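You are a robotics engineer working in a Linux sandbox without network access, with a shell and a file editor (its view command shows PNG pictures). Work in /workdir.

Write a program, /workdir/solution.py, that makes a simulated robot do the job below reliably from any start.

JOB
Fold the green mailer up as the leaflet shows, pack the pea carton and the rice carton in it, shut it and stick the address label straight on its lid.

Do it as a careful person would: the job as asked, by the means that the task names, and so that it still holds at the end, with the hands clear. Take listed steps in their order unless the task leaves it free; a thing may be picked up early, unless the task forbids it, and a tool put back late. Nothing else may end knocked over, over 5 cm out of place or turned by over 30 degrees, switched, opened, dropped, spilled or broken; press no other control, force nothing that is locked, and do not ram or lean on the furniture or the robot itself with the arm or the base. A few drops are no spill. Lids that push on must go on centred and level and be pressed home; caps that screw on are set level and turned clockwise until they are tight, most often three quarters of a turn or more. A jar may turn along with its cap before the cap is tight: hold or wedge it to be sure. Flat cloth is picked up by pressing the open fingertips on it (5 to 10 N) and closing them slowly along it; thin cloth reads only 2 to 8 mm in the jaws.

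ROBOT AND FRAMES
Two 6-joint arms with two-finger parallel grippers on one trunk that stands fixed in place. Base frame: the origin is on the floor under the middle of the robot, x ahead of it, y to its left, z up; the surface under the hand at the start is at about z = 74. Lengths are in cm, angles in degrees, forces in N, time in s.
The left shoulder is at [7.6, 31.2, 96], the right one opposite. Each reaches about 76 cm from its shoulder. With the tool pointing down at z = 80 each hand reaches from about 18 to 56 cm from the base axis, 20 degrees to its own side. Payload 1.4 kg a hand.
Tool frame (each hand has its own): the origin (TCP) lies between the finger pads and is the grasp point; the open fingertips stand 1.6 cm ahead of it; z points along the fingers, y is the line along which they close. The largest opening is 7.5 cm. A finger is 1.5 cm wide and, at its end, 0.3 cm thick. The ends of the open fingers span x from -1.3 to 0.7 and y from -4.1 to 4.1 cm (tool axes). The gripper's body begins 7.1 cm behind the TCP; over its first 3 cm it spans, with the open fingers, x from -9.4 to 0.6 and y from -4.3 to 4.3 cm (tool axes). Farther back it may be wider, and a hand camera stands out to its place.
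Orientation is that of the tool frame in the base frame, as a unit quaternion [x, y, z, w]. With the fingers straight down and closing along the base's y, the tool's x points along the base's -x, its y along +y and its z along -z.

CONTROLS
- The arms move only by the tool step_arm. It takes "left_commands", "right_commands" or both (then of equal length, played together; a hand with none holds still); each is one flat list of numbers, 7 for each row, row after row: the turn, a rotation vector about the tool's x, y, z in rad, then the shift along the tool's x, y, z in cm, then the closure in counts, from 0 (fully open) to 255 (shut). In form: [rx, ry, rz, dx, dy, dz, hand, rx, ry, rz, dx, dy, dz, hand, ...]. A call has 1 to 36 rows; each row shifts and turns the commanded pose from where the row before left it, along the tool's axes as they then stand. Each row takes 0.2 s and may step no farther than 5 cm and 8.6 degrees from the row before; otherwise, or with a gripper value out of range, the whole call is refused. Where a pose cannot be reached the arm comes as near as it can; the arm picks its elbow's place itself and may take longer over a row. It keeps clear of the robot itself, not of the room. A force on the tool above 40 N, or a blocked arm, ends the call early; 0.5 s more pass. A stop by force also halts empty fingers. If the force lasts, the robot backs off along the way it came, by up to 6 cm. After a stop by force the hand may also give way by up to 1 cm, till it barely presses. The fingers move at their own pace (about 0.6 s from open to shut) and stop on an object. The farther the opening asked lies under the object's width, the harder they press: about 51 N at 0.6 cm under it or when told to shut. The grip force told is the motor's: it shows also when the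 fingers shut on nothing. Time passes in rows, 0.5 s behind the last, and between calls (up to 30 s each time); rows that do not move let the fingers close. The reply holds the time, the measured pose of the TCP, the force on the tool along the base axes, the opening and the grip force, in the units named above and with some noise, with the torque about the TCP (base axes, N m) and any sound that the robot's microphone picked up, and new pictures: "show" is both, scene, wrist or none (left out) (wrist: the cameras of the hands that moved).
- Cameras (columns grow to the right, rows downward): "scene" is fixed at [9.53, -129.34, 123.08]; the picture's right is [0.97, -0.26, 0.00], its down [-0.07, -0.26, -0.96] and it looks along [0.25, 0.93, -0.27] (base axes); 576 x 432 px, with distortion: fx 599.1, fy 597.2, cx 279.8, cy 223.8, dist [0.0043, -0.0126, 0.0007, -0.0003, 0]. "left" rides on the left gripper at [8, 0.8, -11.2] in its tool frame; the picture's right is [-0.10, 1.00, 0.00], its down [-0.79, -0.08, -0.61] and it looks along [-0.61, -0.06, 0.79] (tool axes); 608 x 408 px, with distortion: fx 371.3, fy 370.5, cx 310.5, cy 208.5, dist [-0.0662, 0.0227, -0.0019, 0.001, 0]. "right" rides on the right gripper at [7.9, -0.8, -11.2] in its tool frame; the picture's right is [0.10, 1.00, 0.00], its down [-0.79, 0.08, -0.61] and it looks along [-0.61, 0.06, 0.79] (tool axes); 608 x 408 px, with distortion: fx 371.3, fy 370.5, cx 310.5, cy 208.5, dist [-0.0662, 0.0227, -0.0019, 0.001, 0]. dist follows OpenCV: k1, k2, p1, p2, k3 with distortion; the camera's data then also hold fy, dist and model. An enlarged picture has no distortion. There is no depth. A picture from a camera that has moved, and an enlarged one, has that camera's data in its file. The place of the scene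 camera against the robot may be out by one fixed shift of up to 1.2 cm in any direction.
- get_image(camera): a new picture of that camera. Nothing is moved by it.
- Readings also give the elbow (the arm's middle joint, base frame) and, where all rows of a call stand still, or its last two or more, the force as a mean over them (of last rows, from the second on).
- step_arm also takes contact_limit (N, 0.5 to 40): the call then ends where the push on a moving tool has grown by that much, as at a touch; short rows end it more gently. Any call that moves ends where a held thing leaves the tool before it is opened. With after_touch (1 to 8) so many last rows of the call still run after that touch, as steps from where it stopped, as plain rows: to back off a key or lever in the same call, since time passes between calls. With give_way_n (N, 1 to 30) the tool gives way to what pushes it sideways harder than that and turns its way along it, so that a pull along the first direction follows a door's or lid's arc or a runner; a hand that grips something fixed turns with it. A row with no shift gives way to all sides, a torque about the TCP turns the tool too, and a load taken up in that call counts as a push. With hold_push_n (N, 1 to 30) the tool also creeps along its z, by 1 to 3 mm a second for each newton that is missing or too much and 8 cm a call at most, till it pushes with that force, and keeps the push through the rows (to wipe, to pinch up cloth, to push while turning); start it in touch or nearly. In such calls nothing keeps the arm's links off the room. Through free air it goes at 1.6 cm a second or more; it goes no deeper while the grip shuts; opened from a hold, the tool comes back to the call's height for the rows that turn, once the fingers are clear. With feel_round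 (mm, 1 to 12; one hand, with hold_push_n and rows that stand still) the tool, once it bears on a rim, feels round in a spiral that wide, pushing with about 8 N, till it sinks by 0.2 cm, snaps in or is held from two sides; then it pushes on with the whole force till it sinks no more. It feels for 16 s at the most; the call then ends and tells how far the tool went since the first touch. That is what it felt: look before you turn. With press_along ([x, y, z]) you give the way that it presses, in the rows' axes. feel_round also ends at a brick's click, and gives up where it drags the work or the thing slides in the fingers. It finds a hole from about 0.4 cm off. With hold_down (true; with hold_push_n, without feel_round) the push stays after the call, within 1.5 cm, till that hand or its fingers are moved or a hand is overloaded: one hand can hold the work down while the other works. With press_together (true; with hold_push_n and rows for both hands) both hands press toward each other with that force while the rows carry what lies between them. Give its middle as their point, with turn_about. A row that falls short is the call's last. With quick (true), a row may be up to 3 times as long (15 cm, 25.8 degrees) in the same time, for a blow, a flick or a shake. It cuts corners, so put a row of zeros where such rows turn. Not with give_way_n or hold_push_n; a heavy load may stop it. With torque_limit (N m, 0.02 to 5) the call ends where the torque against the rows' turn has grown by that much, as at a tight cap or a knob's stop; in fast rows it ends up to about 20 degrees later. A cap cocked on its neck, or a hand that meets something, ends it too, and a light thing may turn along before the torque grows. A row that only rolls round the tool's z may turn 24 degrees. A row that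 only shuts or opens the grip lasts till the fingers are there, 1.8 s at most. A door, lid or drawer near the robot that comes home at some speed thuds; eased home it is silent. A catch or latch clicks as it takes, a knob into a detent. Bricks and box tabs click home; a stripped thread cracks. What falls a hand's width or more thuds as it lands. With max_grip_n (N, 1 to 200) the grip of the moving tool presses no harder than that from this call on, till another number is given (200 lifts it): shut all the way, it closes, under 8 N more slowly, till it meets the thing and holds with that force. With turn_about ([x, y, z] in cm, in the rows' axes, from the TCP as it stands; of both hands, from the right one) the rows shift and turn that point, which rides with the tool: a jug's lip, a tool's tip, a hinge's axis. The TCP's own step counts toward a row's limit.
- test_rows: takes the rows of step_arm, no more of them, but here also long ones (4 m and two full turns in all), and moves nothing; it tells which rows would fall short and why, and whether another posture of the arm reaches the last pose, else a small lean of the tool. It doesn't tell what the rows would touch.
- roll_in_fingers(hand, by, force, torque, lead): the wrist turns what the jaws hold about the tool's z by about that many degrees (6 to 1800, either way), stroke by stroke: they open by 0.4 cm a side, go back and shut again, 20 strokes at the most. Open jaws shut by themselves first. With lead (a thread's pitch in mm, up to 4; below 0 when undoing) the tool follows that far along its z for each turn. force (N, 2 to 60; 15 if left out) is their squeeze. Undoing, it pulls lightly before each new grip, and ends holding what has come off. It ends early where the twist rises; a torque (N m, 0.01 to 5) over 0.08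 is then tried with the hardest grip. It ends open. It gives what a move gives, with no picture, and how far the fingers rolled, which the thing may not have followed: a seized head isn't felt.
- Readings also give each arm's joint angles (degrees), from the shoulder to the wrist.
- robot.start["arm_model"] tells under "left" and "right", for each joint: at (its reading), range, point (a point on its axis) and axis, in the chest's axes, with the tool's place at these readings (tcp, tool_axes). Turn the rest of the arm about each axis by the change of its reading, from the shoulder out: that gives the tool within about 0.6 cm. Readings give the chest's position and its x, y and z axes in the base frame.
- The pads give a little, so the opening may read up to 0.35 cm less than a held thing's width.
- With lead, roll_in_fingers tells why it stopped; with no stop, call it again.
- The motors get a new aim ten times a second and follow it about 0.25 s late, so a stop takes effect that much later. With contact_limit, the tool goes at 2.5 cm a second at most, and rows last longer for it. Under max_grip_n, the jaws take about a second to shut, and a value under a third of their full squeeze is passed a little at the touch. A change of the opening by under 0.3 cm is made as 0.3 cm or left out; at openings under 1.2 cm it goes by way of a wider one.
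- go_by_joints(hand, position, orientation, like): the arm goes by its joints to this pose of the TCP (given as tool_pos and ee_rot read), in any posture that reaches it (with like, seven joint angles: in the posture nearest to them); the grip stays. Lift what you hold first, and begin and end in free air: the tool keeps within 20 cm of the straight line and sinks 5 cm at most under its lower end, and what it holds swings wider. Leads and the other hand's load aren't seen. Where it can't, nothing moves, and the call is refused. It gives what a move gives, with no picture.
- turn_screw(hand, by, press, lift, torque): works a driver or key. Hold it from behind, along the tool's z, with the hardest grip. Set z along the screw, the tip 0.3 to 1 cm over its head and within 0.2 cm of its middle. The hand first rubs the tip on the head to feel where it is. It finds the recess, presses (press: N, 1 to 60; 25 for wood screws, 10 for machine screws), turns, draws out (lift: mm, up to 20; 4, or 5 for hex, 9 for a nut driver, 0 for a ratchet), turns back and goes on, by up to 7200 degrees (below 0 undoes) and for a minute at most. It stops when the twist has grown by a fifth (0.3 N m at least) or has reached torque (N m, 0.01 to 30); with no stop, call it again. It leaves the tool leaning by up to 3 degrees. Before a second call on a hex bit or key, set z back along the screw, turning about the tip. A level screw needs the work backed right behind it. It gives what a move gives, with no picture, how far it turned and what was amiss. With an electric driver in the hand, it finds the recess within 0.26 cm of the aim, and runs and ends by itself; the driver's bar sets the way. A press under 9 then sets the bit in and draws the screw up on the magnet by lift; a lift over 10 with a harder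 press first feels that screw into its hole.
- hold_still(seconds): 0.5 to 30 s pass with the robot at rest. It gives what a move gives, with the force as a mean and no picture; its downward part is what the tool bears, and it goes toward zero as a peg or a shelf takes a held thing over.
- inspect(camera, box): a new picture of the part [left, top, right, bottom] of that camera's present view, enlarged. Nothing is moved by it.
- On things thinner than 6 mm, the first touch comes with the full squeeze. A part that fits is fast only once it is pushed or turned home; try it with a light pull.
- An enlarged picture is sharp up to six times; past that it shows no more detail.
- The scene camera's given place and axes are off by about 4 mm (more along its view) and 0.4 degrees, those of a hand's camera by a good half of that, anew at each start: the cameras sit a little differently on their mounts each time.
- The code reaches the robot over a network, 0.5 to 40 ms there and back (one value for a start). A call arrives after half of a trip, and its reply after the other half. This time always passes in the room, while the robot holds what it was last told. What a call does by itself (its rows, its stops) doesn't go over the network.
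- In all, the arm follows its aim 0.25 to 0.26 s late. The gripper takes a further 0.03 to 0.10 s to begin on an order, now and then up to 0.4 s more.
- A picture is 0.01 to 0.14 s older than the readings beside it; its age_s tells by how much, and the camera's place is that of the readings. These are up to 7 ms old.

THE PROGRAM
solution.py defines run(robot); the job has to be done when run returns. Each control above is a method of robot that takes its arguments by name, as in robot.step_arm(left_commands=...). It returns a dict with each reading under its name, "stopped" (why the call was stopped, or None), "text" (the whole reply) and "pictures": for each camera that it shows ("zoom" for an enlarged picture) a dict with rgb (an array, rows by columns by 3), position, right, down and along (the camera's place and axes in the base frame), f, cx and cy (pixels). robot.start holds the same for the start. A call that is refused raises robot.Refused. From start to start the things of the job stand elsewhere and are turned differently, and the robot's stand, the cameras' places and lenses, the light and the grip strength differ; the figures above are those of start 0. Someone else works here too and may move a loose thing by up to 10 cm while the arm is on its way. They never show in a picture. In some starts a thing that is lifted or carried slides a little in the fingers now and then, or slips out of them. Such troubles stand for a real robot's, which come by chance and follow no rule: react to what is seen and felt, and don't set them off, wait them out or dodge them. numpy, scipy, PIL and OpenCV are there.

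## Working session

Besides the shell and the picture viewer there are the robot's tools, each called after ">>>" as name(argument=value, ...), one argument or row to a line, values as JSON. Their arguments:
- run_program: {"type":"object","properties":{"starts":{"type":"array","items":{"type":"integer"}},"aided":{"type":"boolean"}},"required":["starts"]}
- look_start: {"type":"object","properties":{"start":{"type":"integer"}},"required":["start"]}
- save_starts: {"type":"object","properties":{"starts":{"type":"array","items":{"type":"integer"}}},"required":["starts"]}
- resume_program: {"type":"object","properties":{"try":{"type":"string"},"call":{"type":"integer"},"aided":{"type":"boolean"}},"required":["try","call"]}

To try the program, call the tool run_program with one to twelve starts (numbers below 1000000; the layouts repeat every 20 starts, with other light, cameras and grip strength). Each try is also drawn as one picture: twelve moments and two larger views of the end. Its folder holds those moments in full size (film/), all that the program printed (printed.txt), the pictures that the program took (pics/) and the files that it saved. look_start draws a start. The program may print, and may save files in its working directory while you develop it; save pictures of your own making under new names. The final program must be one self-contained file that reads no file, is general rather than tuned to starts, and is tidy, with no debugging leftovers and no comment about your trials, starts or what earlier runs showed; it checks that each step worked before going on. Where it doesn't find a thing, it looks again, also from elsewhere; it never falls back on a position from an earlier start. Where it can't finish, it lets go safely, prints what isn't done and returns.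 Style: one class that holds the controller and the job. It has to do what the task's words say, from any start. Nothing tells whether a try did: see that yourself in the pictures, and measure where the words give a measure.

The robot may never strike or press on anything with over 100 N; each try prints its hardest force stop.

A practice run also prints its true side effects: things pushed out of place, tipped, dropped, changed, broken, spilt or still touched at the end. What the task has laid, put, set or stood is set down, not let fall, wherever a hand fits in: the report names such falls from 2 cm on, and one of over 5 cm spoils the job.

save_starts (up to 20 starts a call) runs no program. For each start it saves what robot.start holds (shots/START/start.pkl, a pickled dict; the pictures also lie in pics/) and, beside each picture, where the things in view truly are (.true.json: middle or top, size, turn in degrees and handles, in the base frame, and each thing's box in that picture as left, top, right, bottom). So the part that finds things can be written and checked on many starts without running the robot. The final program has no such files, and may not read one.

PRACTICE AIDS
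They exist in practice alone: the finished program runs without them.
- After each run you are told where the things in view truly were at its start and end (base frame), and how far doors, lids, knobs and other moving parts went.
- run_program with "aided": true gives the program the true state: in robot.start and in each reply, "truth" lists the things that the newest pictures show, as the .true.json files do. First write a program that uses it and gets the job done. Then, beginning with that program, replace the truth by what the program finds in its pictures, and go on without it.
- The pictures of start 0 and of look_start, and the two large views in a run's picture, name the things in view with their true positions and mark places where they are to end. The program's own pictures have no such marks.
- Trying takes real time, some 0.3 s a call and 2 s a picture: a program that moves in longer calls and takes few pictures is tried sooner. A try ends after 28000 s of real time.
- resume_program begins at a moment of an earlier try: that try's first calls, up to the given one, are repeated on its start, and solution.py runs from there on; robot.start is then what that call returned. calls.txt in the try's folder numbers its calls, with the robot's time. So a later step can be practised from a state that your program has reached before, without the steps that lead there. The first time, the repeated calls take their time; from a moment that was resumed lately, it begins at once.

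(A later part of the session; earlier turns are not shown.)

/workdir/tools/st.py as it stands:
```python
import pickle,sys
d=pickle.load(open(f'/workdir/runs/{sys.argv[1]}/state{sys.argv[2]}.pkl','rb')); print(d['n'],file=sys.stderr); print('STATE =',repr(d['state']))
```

```bash
cd /workdir; cat tools/devtail.py; cat tools/rs.sh tools/lg.sh tools/mk2.sh
```

```text
import pickle, time, traceback
np.set_printoptions(precision=2, suppress=True, linewidth=200)
SHORT = {'front wall': 'front', 'back wall': 'back', 'tuck flap': 'flap', 'outer wall': 'wall', 'wall top': 'top', 'inner wall': 'inner', 'lid wing': 'wing'}
def abbr(n): return {'front': 'fw', 'back': 'bw', 'lid': 'lid', 'flap': 'tf'}.get(n) or ''.join(w[0] for w in n.replace('wing', 'G').split())
class Spy:
    def __init__(s, robot): s.r = robot; s.start = robot.start; s.Refused = robot.Refused; s.n = 0; s.T = {}; s.fresh = set(); s.take(robot.start); s.pic = None
    def take(s, r):
        for t in r.get('truth') or []: s.T[t['name']] = t; s.fresh.add(t['name'])
    def __getattr__(s, name):
        def call(**k):
            r = getattr(s.r, name)(**k); s.n += 1
            if name in ('get_image', 'inspect'): s.take(r); s.pic = list(r['pictures'].values())[0]
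            else: s.fresh = set()
            return r
        return call
class Dev(MailerJob):
    SNAP = set()
    def __init__(s, robot):
        s.snaps = []; s.logf = open('log.txt', 'w'); s.nrec = 0; s.depth = 0; s.stepname = 'survey'; s.last_views = []; s.t0 = time.time(); s.rec = open('rec.pkl', 'wb')
        spy = Spy(robot); pickle.dump({k: v for k, v in robot.start.items() if k != 'truth'}, open('start.pkl', 'wb'))
        if 'left_tool_pos' not in robot.start or 'pictures' not in robot.start or 'scene' not in robot.start['pictures']:
            r = spy.hold_still(seconds=0.5); p = spy.get_image(camera='scene'); spy.start = dict(robot.start, **{k: v for k, v in r.items() if k not in ('pictures', 'arm_model')}); spy.start['pictures'] = p['pictures']
        super().__init__(spy)
    def log(s, *a): print(f'[{s.robot.n}]', *a, file=s.logf, flush=True)
    def truth(s):
        T = s.robot.T; o = {}
        if 'green mailer' not in T: return None
        m = T['green mailer']; o = dict(x=m['centre'][0], y=m['centre'][1], yaw=(m['yaw'] + 270) % 360 - 180, tilt=m.get('tilt', 0))
        for n, t in T.items():
            if 'now' in t and n.startswith('green mailer '):
                k = n[13:]
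                for a, b in SHORT.items(): k = k.replace(a, b)
                o[k] = t['now']; o[k + '?'] = n not in s.robot.fresh
        return o
    def angles(s):
        t = s.truth()
        return ' '.join(f"{abbr(k)}={t[k]:.0f}{'?' * t[k + '?']}" for k in PANELS if k in t and abs(t[k]) > 2.5) + f" | {t['x']} {t['y']} {t['yaw']:.0f}" if t else ''
    def view(s, camera, picture=None):
        v = super().view(camera, picture); p = picture or s.robot.pic; v['rgb'] = p['rgb']
        v['rec'] = dict(camera=camera, pic={k: x for k, x in p.items() if k != 'rgb'}, jpg=cv2.imencode('.jpg', p['rgb'][..., ::-1], [1, 96])[1], reading={k: x for k, x in s.reading.items() if k.startswith(('left_', 'right_'))}, force={h: s.aim[h]['force'] for h in HANDS})
        return v
    def record(s, what, views, **k):
        pickle.dump(dict(what=what, step=s.stepname, n=s.robot.n, views=[v['rec'] for v in views], T=dict(s.robot.T), truth=s.truth(), cal=s.calibration, cov=s.covariance, gain=dict(s.gain), **k), s.rec); s.rec.flush()
    def see_mailer(s, views, angles, *a, **k):
        before = dict(s.mailer); s.record('mailer', views, angles=angles, a=a, k=k, before=before); ok = super().see_mailer(views, angles, *a, **k); t = s.truth(); m = s.mailer
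        e = f"err {m['x'] - t['x']:.2f} {m['y'] - t['y']:.2f} {m['yaw'] - t['yaw']:.1f}" if t else f"at {m['x']:.1f} {m['y']:.1f} {m['yaw']:.1f}"
        s.log('LOOK', ok, e, ' '.join(f"{abbr(n)}={m.get(n, 0):.0f}" for n in [*angles, 'base']), '|| true', s.angles())
        if not k.get('learn'): s.shot(views[-1]['rgb'], s.stepname)
        return ok
    def see_thing(s, views, kind, guess, *a):
        r = super().see_thing(views, kind, guess, *a); s.record('thing', views, kind=kind, guess=guess, a=a); s.thing(kind, r); return r
    def thing(s, kind, r):
        t = s.robot.T.get({'label': 'address label'}.get(kind, kind + ' carton'))
        if r and t:
            c = vec(r['x'], r['y'], TABLE + r['z']) + (kind == 'label') * (rz(r['yaw']) @ ry(r.get('pitch', 0)) @ vec(1.55, 0, 0))
            s.log('THING', kind, 'err', c - t['centre'], round((r['yaw'] - t['yaw'] - 90 * (kind == 'label') + 90) % 180 - 90, 1), 'true', t['centre'], t['yaw'], t.get('tilt'), {k: round(r[k], 1) for k in ('pitch', 'roll', 'bend') if k in r})
        else: s.log('THING', kind, r and {k: round(float(x), 1) for k, x in r.items()}, t and t['centre'])
    def fit(s, views, kind, state, free, learn=False):
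        r = super().fit(views, kind, state, free, learn)
        if 'pitch' in free: s.record('held', views, kind=kind, guess=state, free=free); s.thing(kind, r[0]); s.log('  doubt', {k: round(x, 2) for k, x in r[1].items()}, r[2]); s.shot(views[0 if kind == 'label' else 1]['rgb'], 'held')
        return r
    def find_table_edge(s, views): x = super().find_table_edge(views); s.record('edge', views); s.log('EDGE', x); return x
    def move(s, work=(), other=(), **k):
        try: super().move(work, other, **k)
        finally:
            hs = [h for h in HANDS if k.get(h) or (work and h == s.work) or (other and h == s.other)]; fr = traceback.extract_stack(limit=3); tag = fr[-2].name if fr[-2].name not in ('both', 'press') else fr[-3].name + '.' + fr[-2].name
            def one(h):
                want = s.local(h, s.aim[h]['place'] + s.aim[h]['axes'] @ s.aim[h]['offset']); F = s.local(h, s.origin + s.reading[h + '_wrist_force'])
                return f"{h[0].upper()}{np.round(s.tip(h), 1)} d{np.round(s.tip(h) - want, 1)} F{np.round(F).astype(int)} w{s.width(h):.2f}g{s.reading[h + '_grasp_force']:.0f} a{np.degrees(np.linalg.norm(rotvec(s.pose(h)[1] @ s.aim[h]['axes'].T))):.0f}"
            extra = [l[:110] for l in s.reading['text'].split('\n') if any(w in l for w in ('reach', 'short', 'heard', 'stopped', 'thud'))]
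            s.log(' ', tag, *[one(h) for h in hs], *extra)
            if tag in s.SNAP: s.snap(tag)
    def snap(s, tag, size=20, camera='scene'):
        if camera == 'scene': s.zoom(s.origin + s.axes @ vec(0, 0, 5), size)
        else: s.robot.get_image(camera=camera)
        s.shot(s.robot.pic['rgb'], tag); s.log('SNAP', tag, s.angles())
    def shot(s, im, tag):
        im = cv2.resize(im, (384, 280), interpolation=cv2.INTER_AREA); im = (255 * (im / 255.) ** 0.75).astype('u1'); cv2.putText(im, f'{s.robot.n} {tag}', (5, 18), 0, 0.6, (255, 255, 0), 2)
        s.snaps.append(im); k = (len(s.snaps) - 1) // 20; ims = s.snaps[20 * k:]; ims = ims + [im * 0] * (-len(ims) % 5)
        cv2.imwrite(f'sheet{k}.jpg', np.vstack([np.hstack(ims[i:i + 5]) for i in range(0, len(ims), 5)])[..., ::-1])
    def state(s): return dict(calibration=s.calibration.round(3).tolist(), spread=s.covariance.round(5).tolist(), gain={k: v.round(3).tolist() for k, v in s.gain.items()}, mailer={k: round(float(v), 2) for k, v in s.mailer.items()}, found={n: {k: round(float(v), 2) for k, v in f.items()} for n, f in s.found.items()}, edge=s.edge, work=s.work)
    def restore(s, d):
        s.calibration = vec(*d['calibration']); s.covariance = np.array(d['spread']) + 1e-4 * np.eye(len(SPREAD)); s.gain = {k: vec(*v) for k, v in d['gain'].items()}; s.mailer = d['mailer']; s.found = d['found']; s.edge = d['edge']; s.use(d['work']); s.set_frame(s.mailer)
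        for h in HANDS: s.restart(h)
        s.resync()
    def succeeds(s, step, arguments, attempt):
        s.stepname = step.__name__ + ''.join(' ' + str(a)[0] for a in arguments[:1]); k = [(b, c) for a, b, c, d in MailerJob.steps(s)].index((step, arguments))
        if attempt == 0 and k == 0: s.log('CAL', s.calibration, '\n sd', np.sqrt(np.diag(s.covariance)))
        pickle.dump(dict(n=s.robot.n, k=k, attempt=attempt, state=s.state()), open(f'state{k}_{attempt}.pkl', 'wb')); s.log('STEP', k, s.stepname, attempt, 't', s.reading['clock'], 'real', round(time.time() - s.t0))
        try: ok = step(*arguments, attempt)
        except (RuntimeError, s.robot.Refused) as e:
            s.log('RAISED', str(e)[:200]); s.snap('raised'); ok = False; s.retreat(); s.look()
        s.log('DONE' if ok else 'FAILED', s.stepname, s.angles())
        if not ok: print('FAILED', s.stepname, attempt, s.robot.n)
        return ok
    FIRST, LAST, TRIES = 0, 99, 9
    def steps(s): return [(a, b, c, min(d, s.TRIES + 2 * (b == s.place_blank))) for a, b, c, d in super().steps()[s.FIRST:s.LAST + 1]]
#!/bin/bash
# rs.sh RUN k_attempt LAST "<statements on j>" [extra file]
cd /workdir; (python3 tools/st.py $1 $2; [ -n "$5" ] && cat $5; echo "def run(robot):"; echo "    j = Dev(robot); j.restore(STATE); j.survey = lambda: None; j.FIRST = ${2%_*}; j.LAST = $3; j.TRIES = 1"; echo "    ${4:-pass}"; echo "    j.run(); j.log('END', j.reading['clock'])") > /tmp/exp.py; tools/mk2.sh exp /tmp/exp.py
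#!/bin/bash
# lg.sh run from to : log lines of calls from..to
awk -v a=$2 -v b=$3 '{n=substr($1,2)+0} n>=a && n<=b' /workdir/runs/$1/log.txt | sed 's/  */ /g; s/\[ /[/g; s/\. / /g; s/\.\]/]/g; s/ w0.00g[0-9]*//g; s/(the readings.*//' | cut -c1-${4:-210}
#!/bin/bash
# mk2.sh final | mk2.sh dev "<statements on j>" | mk2.sh exp file
cd /workdir
if [ $1 = final ]; then cat src/[a-e]_*.py src/z_run.py > solution.py
elif [ $1 = exp ]; then (cat src/[a-e]_*.py tools/devtail.py $2) > solution.py; else
(cat src/[a-e]_*.py tools/devtail.py; echo "def run(robot):"; echo "    j = Dev(robot)"; echo "    ${2:-pass}"; echo "    j.run(); j.log('END', j.reading['clock'])") > solution.py; fi
python3 -m pyflakes solution.py 2>/dev/null || python3 -c "import ast;ast.parse(open('solution.py').read())"
```

```bash
cd /workdir; ls runs/077_start105; grep -n "STEP\|FAILED\|DONE\|RAISED" runs/077_start105/log.txt | cut -c1-220 | tail -30
```

```text
calls.txt
film
film.png
log.txt
pics
printed.txt
rec.pkl
sheet0.jpg
solution.py
start.pkl
state0_0.pkl
state10_0.pkl
state11_0.pkl
state12_0.pkl
state13_0.pkl
state14_0.pkl
state14_1.pkl
state1_0.pkl
state2_0.pkl
state3_0.pkl
state4_0.pkl
state5_0.pkl
state6_0.pkl
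state6_1.pkl
state7_0.pkl
state8_0.pkl
state9_0.pkl
57:[71] STEP 2 fold_front 0 t 100.2 real 166
78:[94] DONE fold_front lfe=-36 rfe=-36 | 41.0 0.3 2
79:[94] STEP 3 fold_back 0 t 143.1 real 225
102:[119] DONE fold_back lfe=-36 lG=3 rbe=-15 rfe=-36 | 41.2 0.0 1
103:[119] STEP 4 fold_ears r 0 t 202.6 real 320
113:[133] DONE fold_ears r lfe=-36 lG=3 rbe=86 rfe=91 | 41.5 0.1 2
114:[133] STEP 5 fold_ears l 0 t 253.4 real 374
124:[147] DONE fold_ears l lbe=87 lfe=88 lG=3 rbe=86 rfe=91 | 41.6 0.1 2
125:[147] STEP 6 fold_side r 0 t 303.9 real 425
157:[185] FAILED fold_side r lbe=87? lfe=88 rbe=86 rfe=87 rw=50 rt=29 ri=4 | 42.1 0.0 -4
158:[185] STEP 6 fold_side r 1 t 401.3 real 546
173:[203] DONE fold_side r lbe=87? lfe=88 rbe=90 rfe=90 rw=90 rt=80 ri=99 | 42.3 0.0 -4
174:[203] STEP 7 fold_side l 0 t 455.3 real 617
195:[226] DONE fold_side l lbe=87? lfe=90 lw=90 lt=86 li=93 rbe=90? rfe=90 rw=90 rt=80 ri=99 | 42.3 0.0 -3
196:[226] STEP 8 pack p 0 t 512.1 real 705
213:[246] DONE pack p fw=91? bw=89? lbe=90 lfe=90 lw=90 lt=86 li=93 rbe=90? rfe=90 rw=90 rt=80 ri=99 | 42.5 -0.1 -3
214:[246] STEP 9 pack r 0 t 541.7 real 755
231:[266] DONE pack r fw=91? bw=89? lbe=90 lfe=90 lw=90 lt=86 li=93 rbe=90? rfe=90 rw=90 rt=80 ri=99 | 42.5 -0.1 -3
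232:[266] STEP 10 crease_wings 0 t 570.5 real 795
240:[275] DONE crease_wings fw=91? bw=89? lbe=90? lfe=90 lw=90 lt=86 li=93 lG=54 rbe=90? rfe=90 rw=90 rt=80 ri=99 rG=53 | 42.7 -0.1 -3
241:[275] STEP 11 fold_wing r 0 t 593.9 real 842
250:[286] DONE fold_wing r fw=91? bw=89? lbe=90? lfe=90 lw=90 lt=86 li=93 lG=53 rbe=90? rfe=90 rw=90 rt=80 ri=99 rG=92 | 42.7 -0.1 -3
251:[286] STEP 12 fold_wing l 0 t 615.8 real 881
260:[297] DONE fold_wing l fw=91? bw=89? lbe=90? lfe=90 lw=90 lt=86 li=93 lG=92 rbe=90? rfe=90 rw=90 rt=80 ri=99 rG=92 | 42.7 -0.1 -3
261:[297] STEP 13 crease_flap 0 t 638.0 real 919
272:[310] DONE crease_flap fw=91? bw=89? lbe=90? lfe=90 lw=90 lt=86 li=93 lG=92 rbe=90? rfe=90 rw=90 rt=80 ri=99 rG=92 | 43.0 -0.1 -4
273:[310] STEP 14 shut_lid 0 t 663.6 real 970
283:[323] FAILED shut_lid fw=91? bw=89? tf=49 lbe=90? lfe=90 lw=90 lt=86 li=93 lG=92 rbe=90 rfe=90? rw=90 rt=80 ri=99 rG=92 | 45.0 -0.4 -6
284:[323] STEP 14 shut_lid 1 t 689.8 real 1019
293:[333] FAILED shut_lid fw=91? bw=89? tf=48 lbe=90 lfe=90? lw=90 lt=86 li=93 lG=92 rbe=90? rfe=90? rw=90 rt=80 ri=99 rG=92 | 45.2 -0.6 -6
```

```bash
cd /workdir; tools/lg.sh 077_start105 300 335 230
```

```text
[300] hold_carton.press R[-2.3 -3.6 3.1] d[-0.3 -0.2 0 ] F[-1 -1 19] a1
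[301] crease_flap L[6.2 -6 20.2] d[0 0.2 -0.1] F[-1 -1 -1] w0.19g53 a0
[302] crease_flap L[9.4 -6.1 16.8] d[-0.1 0.1 0.4] F[-7 -1 12] w0.22g53 a1
[304] crease_flap L[2.7 -6 18.9] d[-0.2 0.2 -0.1] F[-1 -1 1] w0.19g53 a1
[305] crease_flap L[3.6 -12.2 19.1] d[0.2 -0 0.1] F[3 2 -2] w3.04g0 a0
[306] crease_flap R[-2 -3.5 12.4] d[0.2 0 -0.2] F[0 -1 -3] a1
[307] park.both L[-3 -19 19.1] d[0 0 0.1] F[-5 -2 -2] w7.49g0 a0 R[-2.9 -19 19 ] d[0.1 -0 0 ] F[-1 0 -3] w7.49g0 a0
[310] LOOK True err 0.19 -0.05 0.3 tf=60 lid=2 b=0 || true fw=91? bw=89? lbe=90? lfe=90 lw=90 lt=86 li=93 lG=92 rbe=90? rfe=90 rw=90 rt=80 ri=99 rG=92 | 43.0 -0.1 -4
[310] DONE crease_flap fw=91? bw=89? lbe=90? lfe=90 lw=90 lt=86 li=93 lG=92 rbe=90? rfe=90 rw=90 rt=80 ri=99 rG=92 | 43.0 -0.1 -4
[310] STEP 14 shut_lid 0 t 663.6 real 970
[311] shut_lid L[2.1 -2.1 17.2] d[-0.1 -0.1 -0.3] F[-4 -2 3] w4.03g0 a0 R[-3.9 -24.9 17 ] d[0.1 0.1 0 ] F[3 1 0] w7.49g0 a0
[313] move L[-5 -2.4 4.8] d[-0.2 -0.4 -0.4] F[-1 -1 7] w3.46g0 a1
[313] shut_lid L[-5 -2.4 4.8] d[-0.2 -0.4 -0.4] F[-1 -1 7] w3.46g0 a1
[314] shut_lid R[-3.2 -6.7 6.9] d[-0.7 -0.4 -0.7] F[2 1 1] a2
[315] shut_lid L[-3.9 -25.2 17.2] d[0.1 -0.2 0.2] F[-6 0 -2] w7.49g0 a1
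[316] shut_lid R[-3.5 -6.8 5.8] d[-0.7 -0.5 0.2] F[-2 -3 23] a2
[317] shut_lid R[-3.4 -6.7 12.8] d[0.1 0.1 0.1] F[-1 -2 -2] a0
[318] park.both L[-3.1 -19.1 19.1] d[-0.1 -0.1 0.1] F[-3 -1 -2] w7.49g0 a0 R[-3 -18.9 19.1] d[0 0.1 0.1] F[-2 -1 -3] w7.46g0 a0
[323] LOOK True err 0.19 0.00 -0.0 lid=54 tf=49 b=0 || true fw=91? bw=89? tf=49 lbe=90? lfe=90 lw=90 lt=86 li=93 lG=92 rbe=90 rfe=90? rw=90 rt=80 ri=99 rG=92 | 45.0 -0.4 -6
[323] FAILED shut_lid fw=91? bw=89? tf=49 lbe=90? lfe=90 lw=90 lt=86 li=93 lG=92 rbe=90 rfe=90? rw=90 rt=80 ri=99 rG=92 | 45.0 -0.4 -6
[323] STEP 14 shut_lid 1 t 689.8 real 1019
[324] shut_lid L[2.3 -2.6 15.6] d[0.1 -0.6 -1.8] F[2 1 1] w4.00g0 a2 R[-3.9 -25.1 17.1] d[0.1 -0.1 0.1] F[3 1 1] w7.46g0 a0
[325] shut_lid L[-3.6 -2 6.4] d[1.2 -0 1.2] F[-2 -2 9] w3.36g0 a3
[326] shut_lid R[-3.2 -6.8 6.7] d[-0.7 -0.5 -0.9] F[-1 -1 2] a2
[327] shut_lid L[-4 -25 17] d[-0 0 -0] F[-7 1 -2] w7.49g0 a0
[328] shut_lid R[-3.3 -6.9 5.8] d[-0.5 -0.6 0.2] F[-1 -1 23] a2
[329] shut_lid R[-3.3 -6.7 12.8] d[0.1 0.1 0.2] F[0 0 -3] a1
[330] park.both L[-2.9 -19 18.9] d[0.1 0 -0.1] F[-5 -1 -1] w7.49g0 a0 R[-2.9 -19 19.1] d[0.1 0 0.1] F[-4 -2 -4] w7.49g0 a0
[333] LOOK True err 0.24 -0.04 -0.3 lid=56 tf=45 b=0 || true fw=91? bw=89? tf=48 lbe=90 lfe=90? lw=90 lt=86 li=93 lG=92 rbe=90? rfe=90? rw=90 rt=80 ri=99 rG=92 | 45.2 -0.6 -6
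[333] FAILED shut_lid fw=91? bw=89? tf=48 lbe=90 lfe=90? lw=90 lt=86 li=93 lG=92 rbe=90? rfe=90? rw=90 rt=80 ri=99 rG=92 | 45.2 -0.6 -6
[334] retreat L[-5 -19.4 24.5] d[-0 0 0.1] F[0 1 -1] w7.49g0 a0 R[-4.8 -19.4 24.5] d[0 -0.1 0 ] F[-1 1 0] w7.49g0 a0
[335] park.both L[-3 -18.9 19 ] d[-0 0.1 0 ] F[-4 -2 -1] w7.49g0 a0 R[-3 -19 18.9] d[0 0 -0.1] F[0 0 2] w7.49g0 a0
[335] END 715.7
```

```bash
cd /workdir; sed -n 310,316p runs/077_start105/calls.txt | cut -c1-330; echo; tools/lg.sh 077_start108 322 352 200 | grep -v park
```

```text
310 663.7 s inspect
311 669.0 s step_arm
312 672.5 s step_arm
313 675.9 s step_arm
314 678.8 s step_arm
315 682.4 s step_arm
316 684.9 s step_arm

[322] crease_flap L[6.2 -6.2 20.2] d[0.1 0 -0.1] F[-5 -3 0] w0.23g52 a0
[323] crease_flap L[9.3 -6.3 17 ] d[-0.1 -0.1 0.5] F[-5 -5 13] w0.23g52 a1
[325] crease_flap L[3.1 -6.2 19.1] d[0.2 -0 0.1] F[2 -1 0] w0.19g52 a1
[326] crease_flap L[3.5 -12.2 19.3] d[0.1 0 0.2] F[3 2 -2] w3.04g0 a0
[327] crease_flap R[-1.8 -3.6 12.6] d[0.1 -0 -0 ] F[2 1 -2] a0
[331] LOOK True err -0.04 -0.06 0.1 tf=23 lid=-2 b=0 || true fw=89? bw=90? tf=56 lbe=90? lfe=90 lw=90 lt=85 li=94 lG=94 rbe=90? rfe=90 rw=90 rt=80 ri=99 rG=74 | 43.1 4.0 10
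[331] DONE crease_flap fw=89? bw=90? tf=56 lbe=90? lfe=90 lw=90 lt=85 li=94 lG=94 rbe=90? rfe=90 rw=90 rt=80 ri=99 rG=74 | 43.1 4.0 10
[331] STEP 14 shut_lid 0 t 702.6 real 1031
[332] shut_lid L[2.2 -1.9 17.4] d[0 0.1 -0.1] F[4 3 6] w4.03g0 a0 R[-4.1 -25.1 16.9] d[-0.1 -0.1 -0.1] F[4 1 0] w7.49g0 a0
[333] shut_lid L[-0.2 -1.1 10 ] d[4.6 0.9 4.8] F[3 -5 13] w3.57g9 a13
[334] shut_lid R[-2.3 -9.6 11.9] d[0.2 -3.3 4.3] F[-6 -13 26] a6
[335] shut_lid L[-3.9 -25 16.8] d[0.1 0 -0.2] F[-6 -1 -2] w7.49g0 a0
[336] shut_lid R[-4 -6.8 5.4] d[-1.2 -0.5 -0.2] F[-2 -2 21] a3
[337] shut_lid R[-4.1 -6.7 12.8] d[-0 0.1 0.1] F[0 0 -2] a1
[341] LOOK True err 0.01 0.08 -0.5 lid=14 tf=81 b=0 || true fw=89? bw=90? lid=14 tf=86 lbe=90 lfe=90 lw=90 lt=85 li=94 lG=75 rbe=90? rfe=90 rw=90? rt=93 ri=99? rG=80 | 39.8 7.7 26
[341] FAILED shut_lid fw=89? bw=90? lid=14 tf=86 lbe=90 lfe=90 lw=90 lt=85 li=94 lG=75 rbe=90? rfe=90 rw=90? rt=93 ri=99? rG=80 | 39.8 7.7 26
[341] STEP 14 shut_lid 1 t 725.6 real 1072
[342] shut_lid L[1.1 -2.7 16.8] d[-1.1 -0.7 -0.7] F[-2 -1 6] w4.03g1 a3 R[-4 -25.1 17.1] d[-0 -0.1 0.1] F[-5 1 -1] w7.49g0 a0
[343] shut_lid L[-1.2 -0.9 9.3] d[3.6 1.1 4.2] F[2 -5 18] w3.61g10 a12
[344] shut_lid R[-1.3 -10.7 11.1] d[1.2 -4.4 3.5] F[-2 -12 20] a7
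[345] shut_lid L[-4 -24.9 16.9] d[-0 0.1 -0.1] F[-2 3 -1] w7.49g0 a1
[346] shut_lid R[-7.1 -8.4 0.4] d[-4.3 -2.1 -5.2] F[1 -1 4] a12
[347] shut_lid R[-7.2 -8.4 12.6] d[-0 0 -0.1] F[-1 -1 -2] a0
[351] LOOK True err -0.10 0.04 -0.5 lid=14 tf=85 b=0 || true fw=89? bw=89 lid=16 tf=86 lbe=90 lfe=90? lw=90 lt=94 li=86 lG=75 rbe=90? rfe=90 rw=90? rt=93 ri=99? rG=93 | 33.6 10.7 37
[351] FAILED shut_lid fw=89? bw=89 lid=16 tf=86 lbe=90 lfe=90? lw=90 lt=94 li=86 lG=75 rbe=90? rfe=90 rw=90? rt=93 ri=99? rG=93 | 33.6 10.7 37
[352] retreat L[9.4 -12.5 24.3] d[0 0 0] F[0 1 -1] w7.49g0 a0 R[-9.2 -21.4 24.3] d[0 -0 0] F[-1 -1 -2] w7.49g0 a0
```

```bash
cd /workdir; tools/lg.sh 077_start111 300 314 200 | grep -v park
```

```text
[300] LOOK True err 0.08 0.13 0.0 tf=54 lid=-1 b=0 || true fw=89? bw=89? tf=56 lbe=90? lfe=90 lw=90 lt=86 li=94 lG=92 rbe=90? rfe=90 rw=90 rt=80 ri=99 rG=91 | 43.0 -10.3 6
[300] DONE crease_flap fw=89? bw=89? tf=56 lbe=90? lfe=90 lw=90 lt=86 li=94 lG=92 rbe=90? rfe=90 rw=90 rt=80 ri=99 rG=91 | 43.0 -10.3 6
[300] STEP 14 shut_lid 0 t 608.5 real 847
[301] shut_lid L[-4.1 -25.1 17 ] d[-0.1 -0.1 0 ] F[2 3 0] w7.50g0 a1 R[2 -2.1 17.1] d[-0.2 -0.1 -0.4] F[4 0 6] w3.97g0 a1
[303] move R[-4 -2 5.6] d[0.9 0 0.5] F[1 -1 5] w3.37g0 a2
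[303] shut_lid R[-4 -2 5.6] d[0.9 0 0.5] F[1 -1 5] w3.37g0 a2
[304] shut_lid L[-2.8 -6.6 7.9] d[-0.3 -0.3 0.3] F[0 -1 9] a1
[305] shut_lid R[-4.1 -25 17.3] d[-0.1 -0 0.3] F[-5 4 -3] w7.50g0 a1
[306] shut_lid L[-3.5 -7.3 5.2] d[-0.7 -1 -0.4] F[-1 -2 19] a3
[307] shut_lid L[-3.5 -7.1 12.7] d[0 0.2 0.1] F[-1 -1 -3] a0
[313] LOOK True err 0.09 0.08 0.4 lid=95 tf=80 b=0 || true fw=89? bw=89? tf=56? lbe=90 lfe=90 lw=90 lt=86 li=94 lG=92 rbe=90? rfe=90 rw=90 rt=80 ri=99 rG=91 | 44.5 -9.7 8
[313] DONE shut_lid fw=89? bw=89? tf=56? lbe=90 lfe=90 lw=90 lt=86 li=94 lG=92 rbe=90? rfe=90 rw=90 rt=80 ri=99 rG=91 | 44.5 -9.7 8
[313] STEP 15 stick_label 0 t 634.2 real 895
[314] stick_label L[-4 -25.1 17 ] d[0 -0.1 0 ] F[2 3 1] w7.50g0 a0 R[-3 -26 19] d[0 -0 0] F[0 0 1] w7.50g0 a0
```

```bash
cd /workdir; tools/lg.sh 077_start108 287 321 200 | grep -v park | sed 's/fw=.*lw=90//'; nproc
```

```text
[287] DONE pack r  lt=85 li=94 rbe=90? rfe=90 rw=90 rt=81 ri=98 | 42.4 3.7 11
[287] STEP 10 crease_wings 0 t 607.3 real 851
[288] crease_wings.both L[6.1 -11.3 12.2] d[-0 -0 -0.3] F[0 -1 2] w0.23g51 a0 R[6.2 -11.2 12.7] d[0.1 0.1 0.2] F[0 -1 0] w0.23g52 a1
[289] crease_wings.both L[4.1 -9.9 12.4] d[-0.2 0.1 -0.1] F[-2 -3 2] w0.23g52 a1 R[4.5 -9.9 12.7] d[0.2 0.1 0.2] F[4 0 2] w0.23g52 a1
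[290] crease_wings L[4.3 -10 12.5] d[0.1 0 -0 ] F[5 4 0] w0.23g52 a1 R[4.5 -10 12.7] d[0.2 0 0.2] F[1 1 0] w0.23g52 a1
[291] crease_wings L[4.3 -10.1 12.3] d[0 -0 -0.2] F[0 0 2] w0.23g52 a0 R[4.6 -10 12.8] d[0.3 0 0.3] F[5 3 0] w0.23g52 a1
[292] crease_wings.both L[0.7 -12.5 16.6] d[0.2 0 0.1] F[4 2 -1] w4.03g0 a1 R[0.9 -12.5 16.8] d[0.3 0 0.3] F[4 2 0] w4.03g0 a1
[296] LOOK True err -0.07 0.04 0.0 lG=55 rG=56 b=0 || true  lt=85 li=94 lG=54 rbe=90? rfe=90 rw=90 rt=81 ri=98 rG=54 | 42.7 3.8 11
[296] DONE crease_wings  lt=85 li=94 lG=54 rbe=90? rfe=90 rw=90 rt=81 ri=98 rG=54 | 42.7 3.8 11
[296] STEP 11 fold_wing r 0 t 631.2 real 903
[297] hold_carton L[-3 -6.1 13 ] d[0 0.1 -0 ] F[-4 -6 0] a0 R[0.1 -24.2 17 ] d[0.1 -0.2 0 ] F[-5 3 -1] w4.03g0 a0
[298] hold_carton.press L[-2 -3.3 5.1] d[0 0.1 0 ] F[1 -1 4] a0
[299] hold_carton.press L[-2.3 -3.6 3.3] d[-0.3 -0.2 0.2] F[-2 -4 21] a1
[300] fold_wing R[5 -5.9 12.9] d[0.1 0.5 0.2] F[-5 -1 -1] w1.18g1 a1
[302] fold_wing R[3 -15.4 12.8] d[0.1 0 0.1] F[-11 3 0] w5.24g0 a0
[303] fold_wing L[-2.1 -3.6 12.6] d[0.1 -0 0 ] F[1 0 -2] a1
[307] LOOK True err -0.02 0.02 0.3 rG=76 b=0 || true  lt=85 li=94 lG=54 rbe=90? rfe=90 rw=90 rt=80 ri=99 rG=74 | 42.8 3.9 11
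[307] DONE fold_wing r  lt=85 li=94 lG=54 rbe=90? rfe=90 rw=90 rt=80 ri=99 rG=74 | 42.8 3.9 11
[307] STEP 12 fold_wing l 0 t 654.5 real 946
[308] hold_carton L[-0.1 -24 16.8] d[-0.1 0 -0.2] F[-3 0 -1] w3.95g0 a0 R[-3 -6.2 12.9] d[-0 -0 -0.1] F[-5 -3 -1] a0
[309] hold_carton.press R[-1.9 -3.5 5.1] d[0.1 -0.1 0 ] F[-3 -2 2] a0
[310] hold_carton.press R[-2.1 -3.7 3.3] d[-0.1 -0.3 0.2] F[-1 -2 20] a1
[311] fold_wing L[4.9 -5.8 13 ] d[0 0.5 0.3] F[0 -2 0] w1.44g0 a1
[313] fold_wing L[3 -15.5 12.6] d[0.1 -0 -0.1] F[-6 2 1] w5.24g0 a0
[314] fold_wing R[-2 -3.6 12.6] d[0.1 0.1 -0 ] F[2 -1 -2] a0
[318] LOOK True err -0.00 -0.04 0.3 lG=96 b=0 || true  lt=85 li=94 lG=94 rbe=90? rfe=90 rw=90 rt=80 ri=99 rG=74 | 42.8 3.9 11
[318] DONE fold_wing l  lt=85 li=94 lG=94 rbe=90? rfe=90 rw=90 rt=80 ri=99 rG=74 | 42.8 3.9 11
[318] STEP 13 crease_flap 0 t 677.3 real 988
[319] hold_carton L[2.1 -22 20.9] d[0.1 -0 -0.1] F[-3 1 -1] w5.02g0 a0 R[-2.9 -6.2 13 ] d[0.1 -0 -0 ] F[-5 -2 0] a0
[320] hold_carton.press R[-1.9 -3.5 5.2] d[0.1 -0.1 0.1] F[0 -1 2] a0
[321] hold_carton.press R[-2.2 -3.7 3.3] d[-0.2 -0.3 0.2] F[-4 -3 18] a1
2
```

```bash
cd /workdir; cat tools/st.py; tools/lg.sh 077_start105 147 204 170 | grep -v "park\|hold_base" | sed 's/lbe=.*rfe=[0-9]*//'
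```

```text
import pickle,sys
d=pickle.load(open(f'/workdir/runs/{sys.argv[1]}/state{sys.argv[2]}.pkl','rb')); print(d['n'],file=sys.stderr); print('STATE =',repr(d['state']))
[147] LOOK True err 0.21 0.03 -0.1 lfe=84  | 41.6 0.1 2
[147] DONE fold_ears l  | 41.6 0.1 2
[147] STEP 6 fold_side r 0 t 303.9 real 425
[151] raise_side R[-0.4 -18 0.6] d[0.6 3.5 0.6] F[-1 0 0] w4.90g0 a7
[152] raise_side R[-0.7 -16.4 4.1] d[0.3 4.1 0.4] F[3 2 -2] w4.90g0 a8
[153] raise_side R[-0.9 -23.5 5 ] d[0.1 0 0 ] F[-1 1 -1] w4.90g0 a0
[154] raise_side R[-0.8 -21 0.1] d[0.2 0.5 0.1] F[-2 -6 0] w4.96g3 a1
[155] raise_side R[-0.8 -20 3.9] d[0.2 0.5 0.2] F[4 -6 1] w4.96g3 a1
[156] raise_side R[-0.1 -19.7 3.8] d[0.9 -0.7 2.5] F[-11 -7 29] w5.06g0 a3
[157] raise_side R[-1.3 -17 2.6] d[-0.3 0.3 -0.1] F[2 1 -5] w0.22g53 a1
[158] raise_side R[-1.3 -10.4 8 ] d[-0.3 -0.3 -0.5] F[-3 -5 -2] w0.22g53 a1
[160] raise_side R[-0.8 -14.8 12.7] d[0.2 0 0 ] F[-3 -1 -3] w4.03g0 a0
[163] square_walls R[-0.1 -22.1 14.9] d[-0.1 -0.1 -0.1] F[-2 0 -2] w4.99g0 a1
[165] move L[-0.6 -4.3 0.4] d[-0.1 -0.1 0.1] F[-1 0 17] a1
[166] move R[-0.9 -9.8 2.4] d[0.1 0.9 0.4] F[0 -7 10] w3.90g42 a3
[166] roll_side R[-0.9 -9.8 2.4] d[0.1 0.9 0.4] F[0 -7 10] w3.90g42 a3
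[167] roll_side R[-0.4 -9.5 3.2] d[0.6 0.5 1.4] F[-1 1 10] w3.65g50 a4
[168] roll_side R[-0.5 -9.4 3.2] d[0.5 0.6 1.4] F[0 0 7] w3.74g16 a3
[170] move L[-0.3 -4.3 0.5] d[0.2 -0.1 0.2] F[0 1 16] a1
[171] move R[-0.7 -11.5 1.3] d[0.3 -1.5 0.1] F[2 -5 4] w3.97g32 a4
[171] roll_side R[-0.7 -11.5 1.3] d[0.3 -1.5 0.1] F[2 -5 4] w3.97g32 a4
[172] roll_side R[-0.8 -10.6 2.3] d[0.2 -0.6 0.5] F[1 -3 5] w3.74g22 a3
[173] roll_side R[-0.9 -11.7 1.3] d[0.1 -1.7 0.1] F[-2 -7 4] w3.87g34 a3
[174] roll_side R[-1 -10.1 2.3] d[-0 -0.1 0.5] F[0 -2 3] w3.90g20 a1
[175] roll_side R[-1.2 -11.8 1 ] d[-0.2 -1.8 -0.2] F[1 -4 1] w3.94g22 a4
[176] roll_side R[-1.1 -11 2.1] d[-0.1 -1 0.3] F[0 -5 4] w3.74g20 a2
[177] roll_side R[-1.2 -11.8 1.1] d[-0.2 -1.8 -0.1] F[0 -4 5] w3.84g26 a4
[178] roll_side R[-1.6 -10.5 7 ] d[-0.6 -0.5 -2 ] F[-2 -1 -10] w3.30g53 a3
[179] fold_side L[-0.5 -4.7 12.4] d[-0.1 -0.3 -0.3] F[-2 -4 -1] a1 R[-2 -10.3 12 ] d[-0.4 0.1 -0.6] F[0 1 -3] w3.26g51 a1
[185] LOOK True err 0.09 0.34 0.3 rw=45 rt=17 ri=24 b=0 || true  rw=50 rt=29 ri=4 | 42.1 0.0 -4
[185] FAILED fold_side r  rw=50 rt=29 ri=4 | 42.1 0.0 -4
[185] STEP 6 fold_side r 1 t 401.3 real 546
[191] square_walls R[-0.1 -22 15 ] d[-0.1 -0 0 ] F[-4 -2 -3] w4.96g0 a0
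[192] roll_side R[-0.3 -10.2 2.4] d[0.7 0.5 0.4] F[-2 -7 6] w3.17g3 a2
[193] roll_side R[-0.1 -10 2.5] d[0.9 0 0.7] F[2 1 2] w0.86g29 a2
[194] roll_side R[-0.1 -10 2.5] d[0.9 0 0.7] F[3 3 1] w0.90g27 a2
[195] roll_side R[-0 -10.1 2.5] d[1 -0.1 1.3] F[-3 -1 5] w0.90g28 a2
[196] roll_side R[-0.5 -10.1 2.3] d[0.5 -0.1 0.5] F[-1 0 0] w0.90g18 a1
[197] roll_side R[-0.5 -10.1 2.2] d[0.5 -0.1 1 ] F[-6 -4 5] w0.90g32 a1 heard: click, click
[198] roll_side R[-0.7 -10.3 9.1] d[0.3 -0.3 0.1] F[0 0 -2] w2.50g0 a1
[199] fold_side L[-0.6 -4.2 12.7] d[0 0.3 0.1] F[-1 0 -2] a1 R[-0.5 -10.5 12.7] d[0.1 -0.2 0 ] F[0 0 -2] w2.50g0 a0
[203] LOOK True err 0.38 0.04 0.3 rw=91 rt=86 ri=96 b=0 || true  rw=90 rt=80 ri=99 | 42.3 0.0 -4
[203] DONE fold_side r  rw=90 rt=80 ri=99 | 42.3 0.0 -4
[203] STEP 7 fold_side l 0 t 455.3 real 617
```

```bash
cd /workdir; tools/lg.sh 077_start108 155 212 170 | grep -v "park\|hold_base" | sed 's/lbe=.*rbe/rbe/'; grep -v "^$" runs/077_start105/printed.txt | tail -5 | cut -c1-300
```

```text
[156] fold_ears L[0.1 -13.3 10.2] d[0.2 -0.1 0.2] F[1 2 -2] a0
[157] fold_ears L[0.3 -13.4 12.7] d[0.2 -0.1 -0 ] F[1 0 -3] a0 R[-0.8 -4.1 12.6] d[-0.1 0.2 -0 ] F[-1 -2 -2] a0
[161] LOOK True err -0.00 0.04 -0.2 lfe=85 rbe=87 rfe=91 | 39.5 1.5 2
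[161] DONE fold_ears l rbe=87 rfe=91 | 39.5 1.5 2
[161] STEP 6 fold_side r 0 t 322.1 real 448
[165] raise_side R[-1.3 -21.2 0.2] d[-0.3 0.3 0.2] F[-7 -8 4] w4.98g3 a1
[166] raise_side R[-1.3 -20.3 3.6] d[-0.3 0.2 -0.1] F[2 -6 0] w4.98g4 a1
[167] raise_side R[-0.7 -23.5 5.2] d[0.3 0 0.2] F[-4 -1 3] w4.90g0 a1
[168] raise_side R[-1.3 -21.2 0.2] d[-0.3 0.3 0.2] F[-2 -6 1] w4.98g3 a0
[169] raise_side R[-1.3 -20.2 3.7] d[-0.3 0.2 -0 ] F[4 -6 0] w4.98g3 a1
[170] raise_side R[-1.3 -19 1.2] d[-0.3 0 -0.1] F[1 -1 1] w4.90g0 a0
[171] raise_side R[-1.4 -16.9 2.4] d[-0.4 0.3 -0.2] F[1 0 -3] w0.23g52 a1
[172] raise_side R[-1.4 -10.3 7.8] d[-0.4 -0.2 -0.7] F[-2 -8 -1] w0.23g52 a1
[174] raise_side R[-1 -14.7 12.7] d[0 0.2 0.1] F[0 1 -2] w4.07g0 a1
[177] square_walls R[-0.3 -22 14.8] d[-0.3 0 -0.2] F[-3 -1 -3] w4.98g0 a0
[178] roll_side R[-0.3 -8.4 2.5] d[0.7 2.3 0.5] F[-1 -4 5] w3.15g3 a5
[179] roll_side R[0.1 -8.1 2.9] d[1.1 1.9 1.1] F[3 5 1] w1.06g49 a6
[180] roll_side R[0.1 -8.1 2.8] d[1.1 1.9 1 ] F[4 5 0] w1.22g22 a5
[181] roll_side R[0.2 -8.1 2.8] d[1.2 1.9 1.6] F[-2 2 3] w1.22g22 a5
[182] roll_side R[0.1 -8.1 2.8] d[1.1 1.9 1 ] F[1 2 0] w1.18g24 a5
[183] roll_side R[0.1 -8.1 2.8] d[1.1 1.9 1.6] F[-1 2 2] w1.18g23 a5
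[184] roll_side R[0.1 -8.2 2.8] d[1.1 1.8 1 ] F[1 3 1] w1.25g15 a5
[185] roll_side R[0.3 -8.1 2.5] d[1.3 1.9 1.3] F[0 2 1] w1.25g14 a5
[186] roll_side R[0.1 -8.2 2.6] d[1.1 1.8 0.8] F[4 6 0] w1.22g20 a4
[187] roll_side R[0.1 -8.2 2.6] d[1.1 1.8 1.4] F[1 3 0] w1.22g19 a5
[188] roll_side R[-1.1 -9.6 9.1] d[-0.1 0.4 0.1] F[-1 0 -2] w2.51g0 a1
[189] fold_side L[0.6 -6.5 12.6] d[0.3 -0.2 -0 ] F[1 0 -3] a1 R[-1.1 -9.5 12.7] d[-0 0.1 0 ] F[0 0 -2] w2.51g0 a0
[193] LOOK True err -0.12 0.05 -0.5 rw=48 rt=66 ri=25 b=0 || true rbe=87? rfe=87 rt=47 ri=66 | 41.7 4.0 13
[193] FAILED fold_side r rbe=87? rfe=87 rt=47 ri=66 | 41.7 4.0 13
[193] STEP 6 fold_side r 1 t 414.3 real 563
[199] square_walls R[-0.5 -21.8 14.8] d[-0.5 0.2 -0.2] F[-3 -1 -2] w5.05g0 a0
[200] roll_side R[-1.9 -10.4 1 ] d[-0.9 0.3 -1 ] F[-4 -8 3] w3.19g3 a2
[201] roll_side R[-1.7 -10.2 1.1] d[-0.7 -0.2 -0.7] F[4 1 0] w0.84g50 a1
[202] roll_side R[-1.4 -10.1 1.4] d[-0.4 -0.1 -0.4] F[2 1 0] w0.91g10 a1
[203] roll_side R[-1.3 -10.2 1 ] d[-0.3 -0.2 -0.2] F[-4 -1 0] w0.87g31 a1
[204] roll_side R[-0.9 -10.2 1.7] d[0.1 -0.2 -0.1] F[0 -1 -1] w0.87g33 a1
[205] roll_side R[-1 -10.1 1.7] d[0 -0.1 0.5] F[-2 0 0] w0.87g32 a1
[206] roll_side R[-0.8 -10.2 1.8] d[0.2 -0.2 -0 ] F[0 1 0] w0.91g9 a1
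[207] roll_side R[-0.9 -10.2 0.8] d[0.1 -0.2 -0.4] F[6 2 -5] w0.91g10 a1 heard: click, click
[208] roll_side R[-0.9 -10.1 9 ] d[0.1 -0.1 -0 ] F[1 0 -2] w2.55g0 a1
[209] fold_side L[-0.5 -4.6 12.6] d[0.2 -0 0 ] F[1 0 -3] a0 R[-0.9 -10.2 12.6] d[-0 -0.1 -0 ] F[-1 -1 -3] w2.55g0 a1
FAILED fold_side r 0 185
FAILED shut_lid 0 323
FAILED shut_lid 1 333
Not finished: the lid is not shut (the step failed each time); the steps after that are not done.
```

```bash
cd /workdir; tools/lg.sh 077_start108 162 164 170;  tools/lg.sh 077_start102 143 173 170 | grep -v "park\|hold_base" 
```

```text
[162] hold_base L[-0.4 -8.1 14 ] d[0.1 -0.1 0 ] F[-4 -2 1] a0 R[-0.8 -22.9 15.1] d[0.2 0.1 0.1] F[0 0 2] w4.90g0 a1
[163] hold_base.press L[-0.5 -4.3 2.2] d[0 -0.1 -0.1] F[0 0 2] a0
[164] hold_base.press L[-0.7 -4.5 0.5] d[-0.2 -0.3 0.2] F[-3 -1 22] a1
[144] LOOK True err 0.11 -0.06 -0.4 bw=93 fw=93 lbe=-30 rbe=-30 lG=2 b=0 || true fw=95? lfe=-40 lG=3 rfe=-40 | 44.6 -11.6 -3
[144] DONE fold_back fw=95? lfe=-40 lG=3 rfe=-40 | 44.6 -11.6 -3
[144] STEP 4 fold_ears r 0 t 228.6 real 356
[148] fold_ears R[3.6 -6.7 1.9] d[0.3 -0.1 0.3] F[-3 -2 3] a1
[151] fold_ears R[-3.7 -6.8 1.7] d[-0.3 -0.2 0.1] F[-2 -1 2] a1
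[153] fold_ears R[0 -13.6 10.1] d[0.2 -0.3 0.1] F[-1 2 -2] a0
[154] fold_ears L[-0.6 -4.1 12.6] d[-0.1 0.2 -0 ] F[2 1 -2] a0 R[0.1 -13.9 12.8] d[0.1 -0.3 0.1] F[0 0 -1] a0
[158] LOOK True err 0.16 -0.04 0.1 rfe=83 rbe=89 bw=86 fw=89 b=0 || true fw=95? lfe=-40 lG=3 rbe=84 rfe=90 | 44.8 -11.6 -3
[158] DONE fold_ears r fw=95? lfe=-40 lG=3 rbe=84 rfe=90 | 44.8 -11.6 -3
[158] STEP 5 fold_ears l 0 t 279.7 real 407
[162] fold_ears L[4.2 -6.4 2.3] d[0.8 0.1 0.7] F[-4 -3 2] a2
[165] fold_ears L[-3.7 -6.3 1.6] d[-0.4 0.3 -0 ] F[-2 -1 2] a1
[167] fold_ears L[-0.1 -13.1 10 ] d[0 0.2 -0 ] F[-2 0 -2] a0
[168] fold_ears L[0.1 -13 12.5] d[0.2 0.1 -0.2] F[1 0 -3] a0 R[-0.8 -4.6 12.8] d[0.1 -0.2 0.2] F[1 1 -2] a0
[172] LOOK True err 0.13 -0.22 -0.1 lfe=84 lbe=8 bw=82 fw=90 b=0 || true fw=95? lbe=8 lfe=88 lG=3 rbe=84 rfe=90 | 44.9 -11.6 -3
[172] FAILED fold_ears l fw=95? lbe=8 lfe=88 lG=3 rbe=84 rfe=90 | 44.9 -11.6 -3
[172] STEP 5 fold_ears l 1 t 330.8 real 459
```

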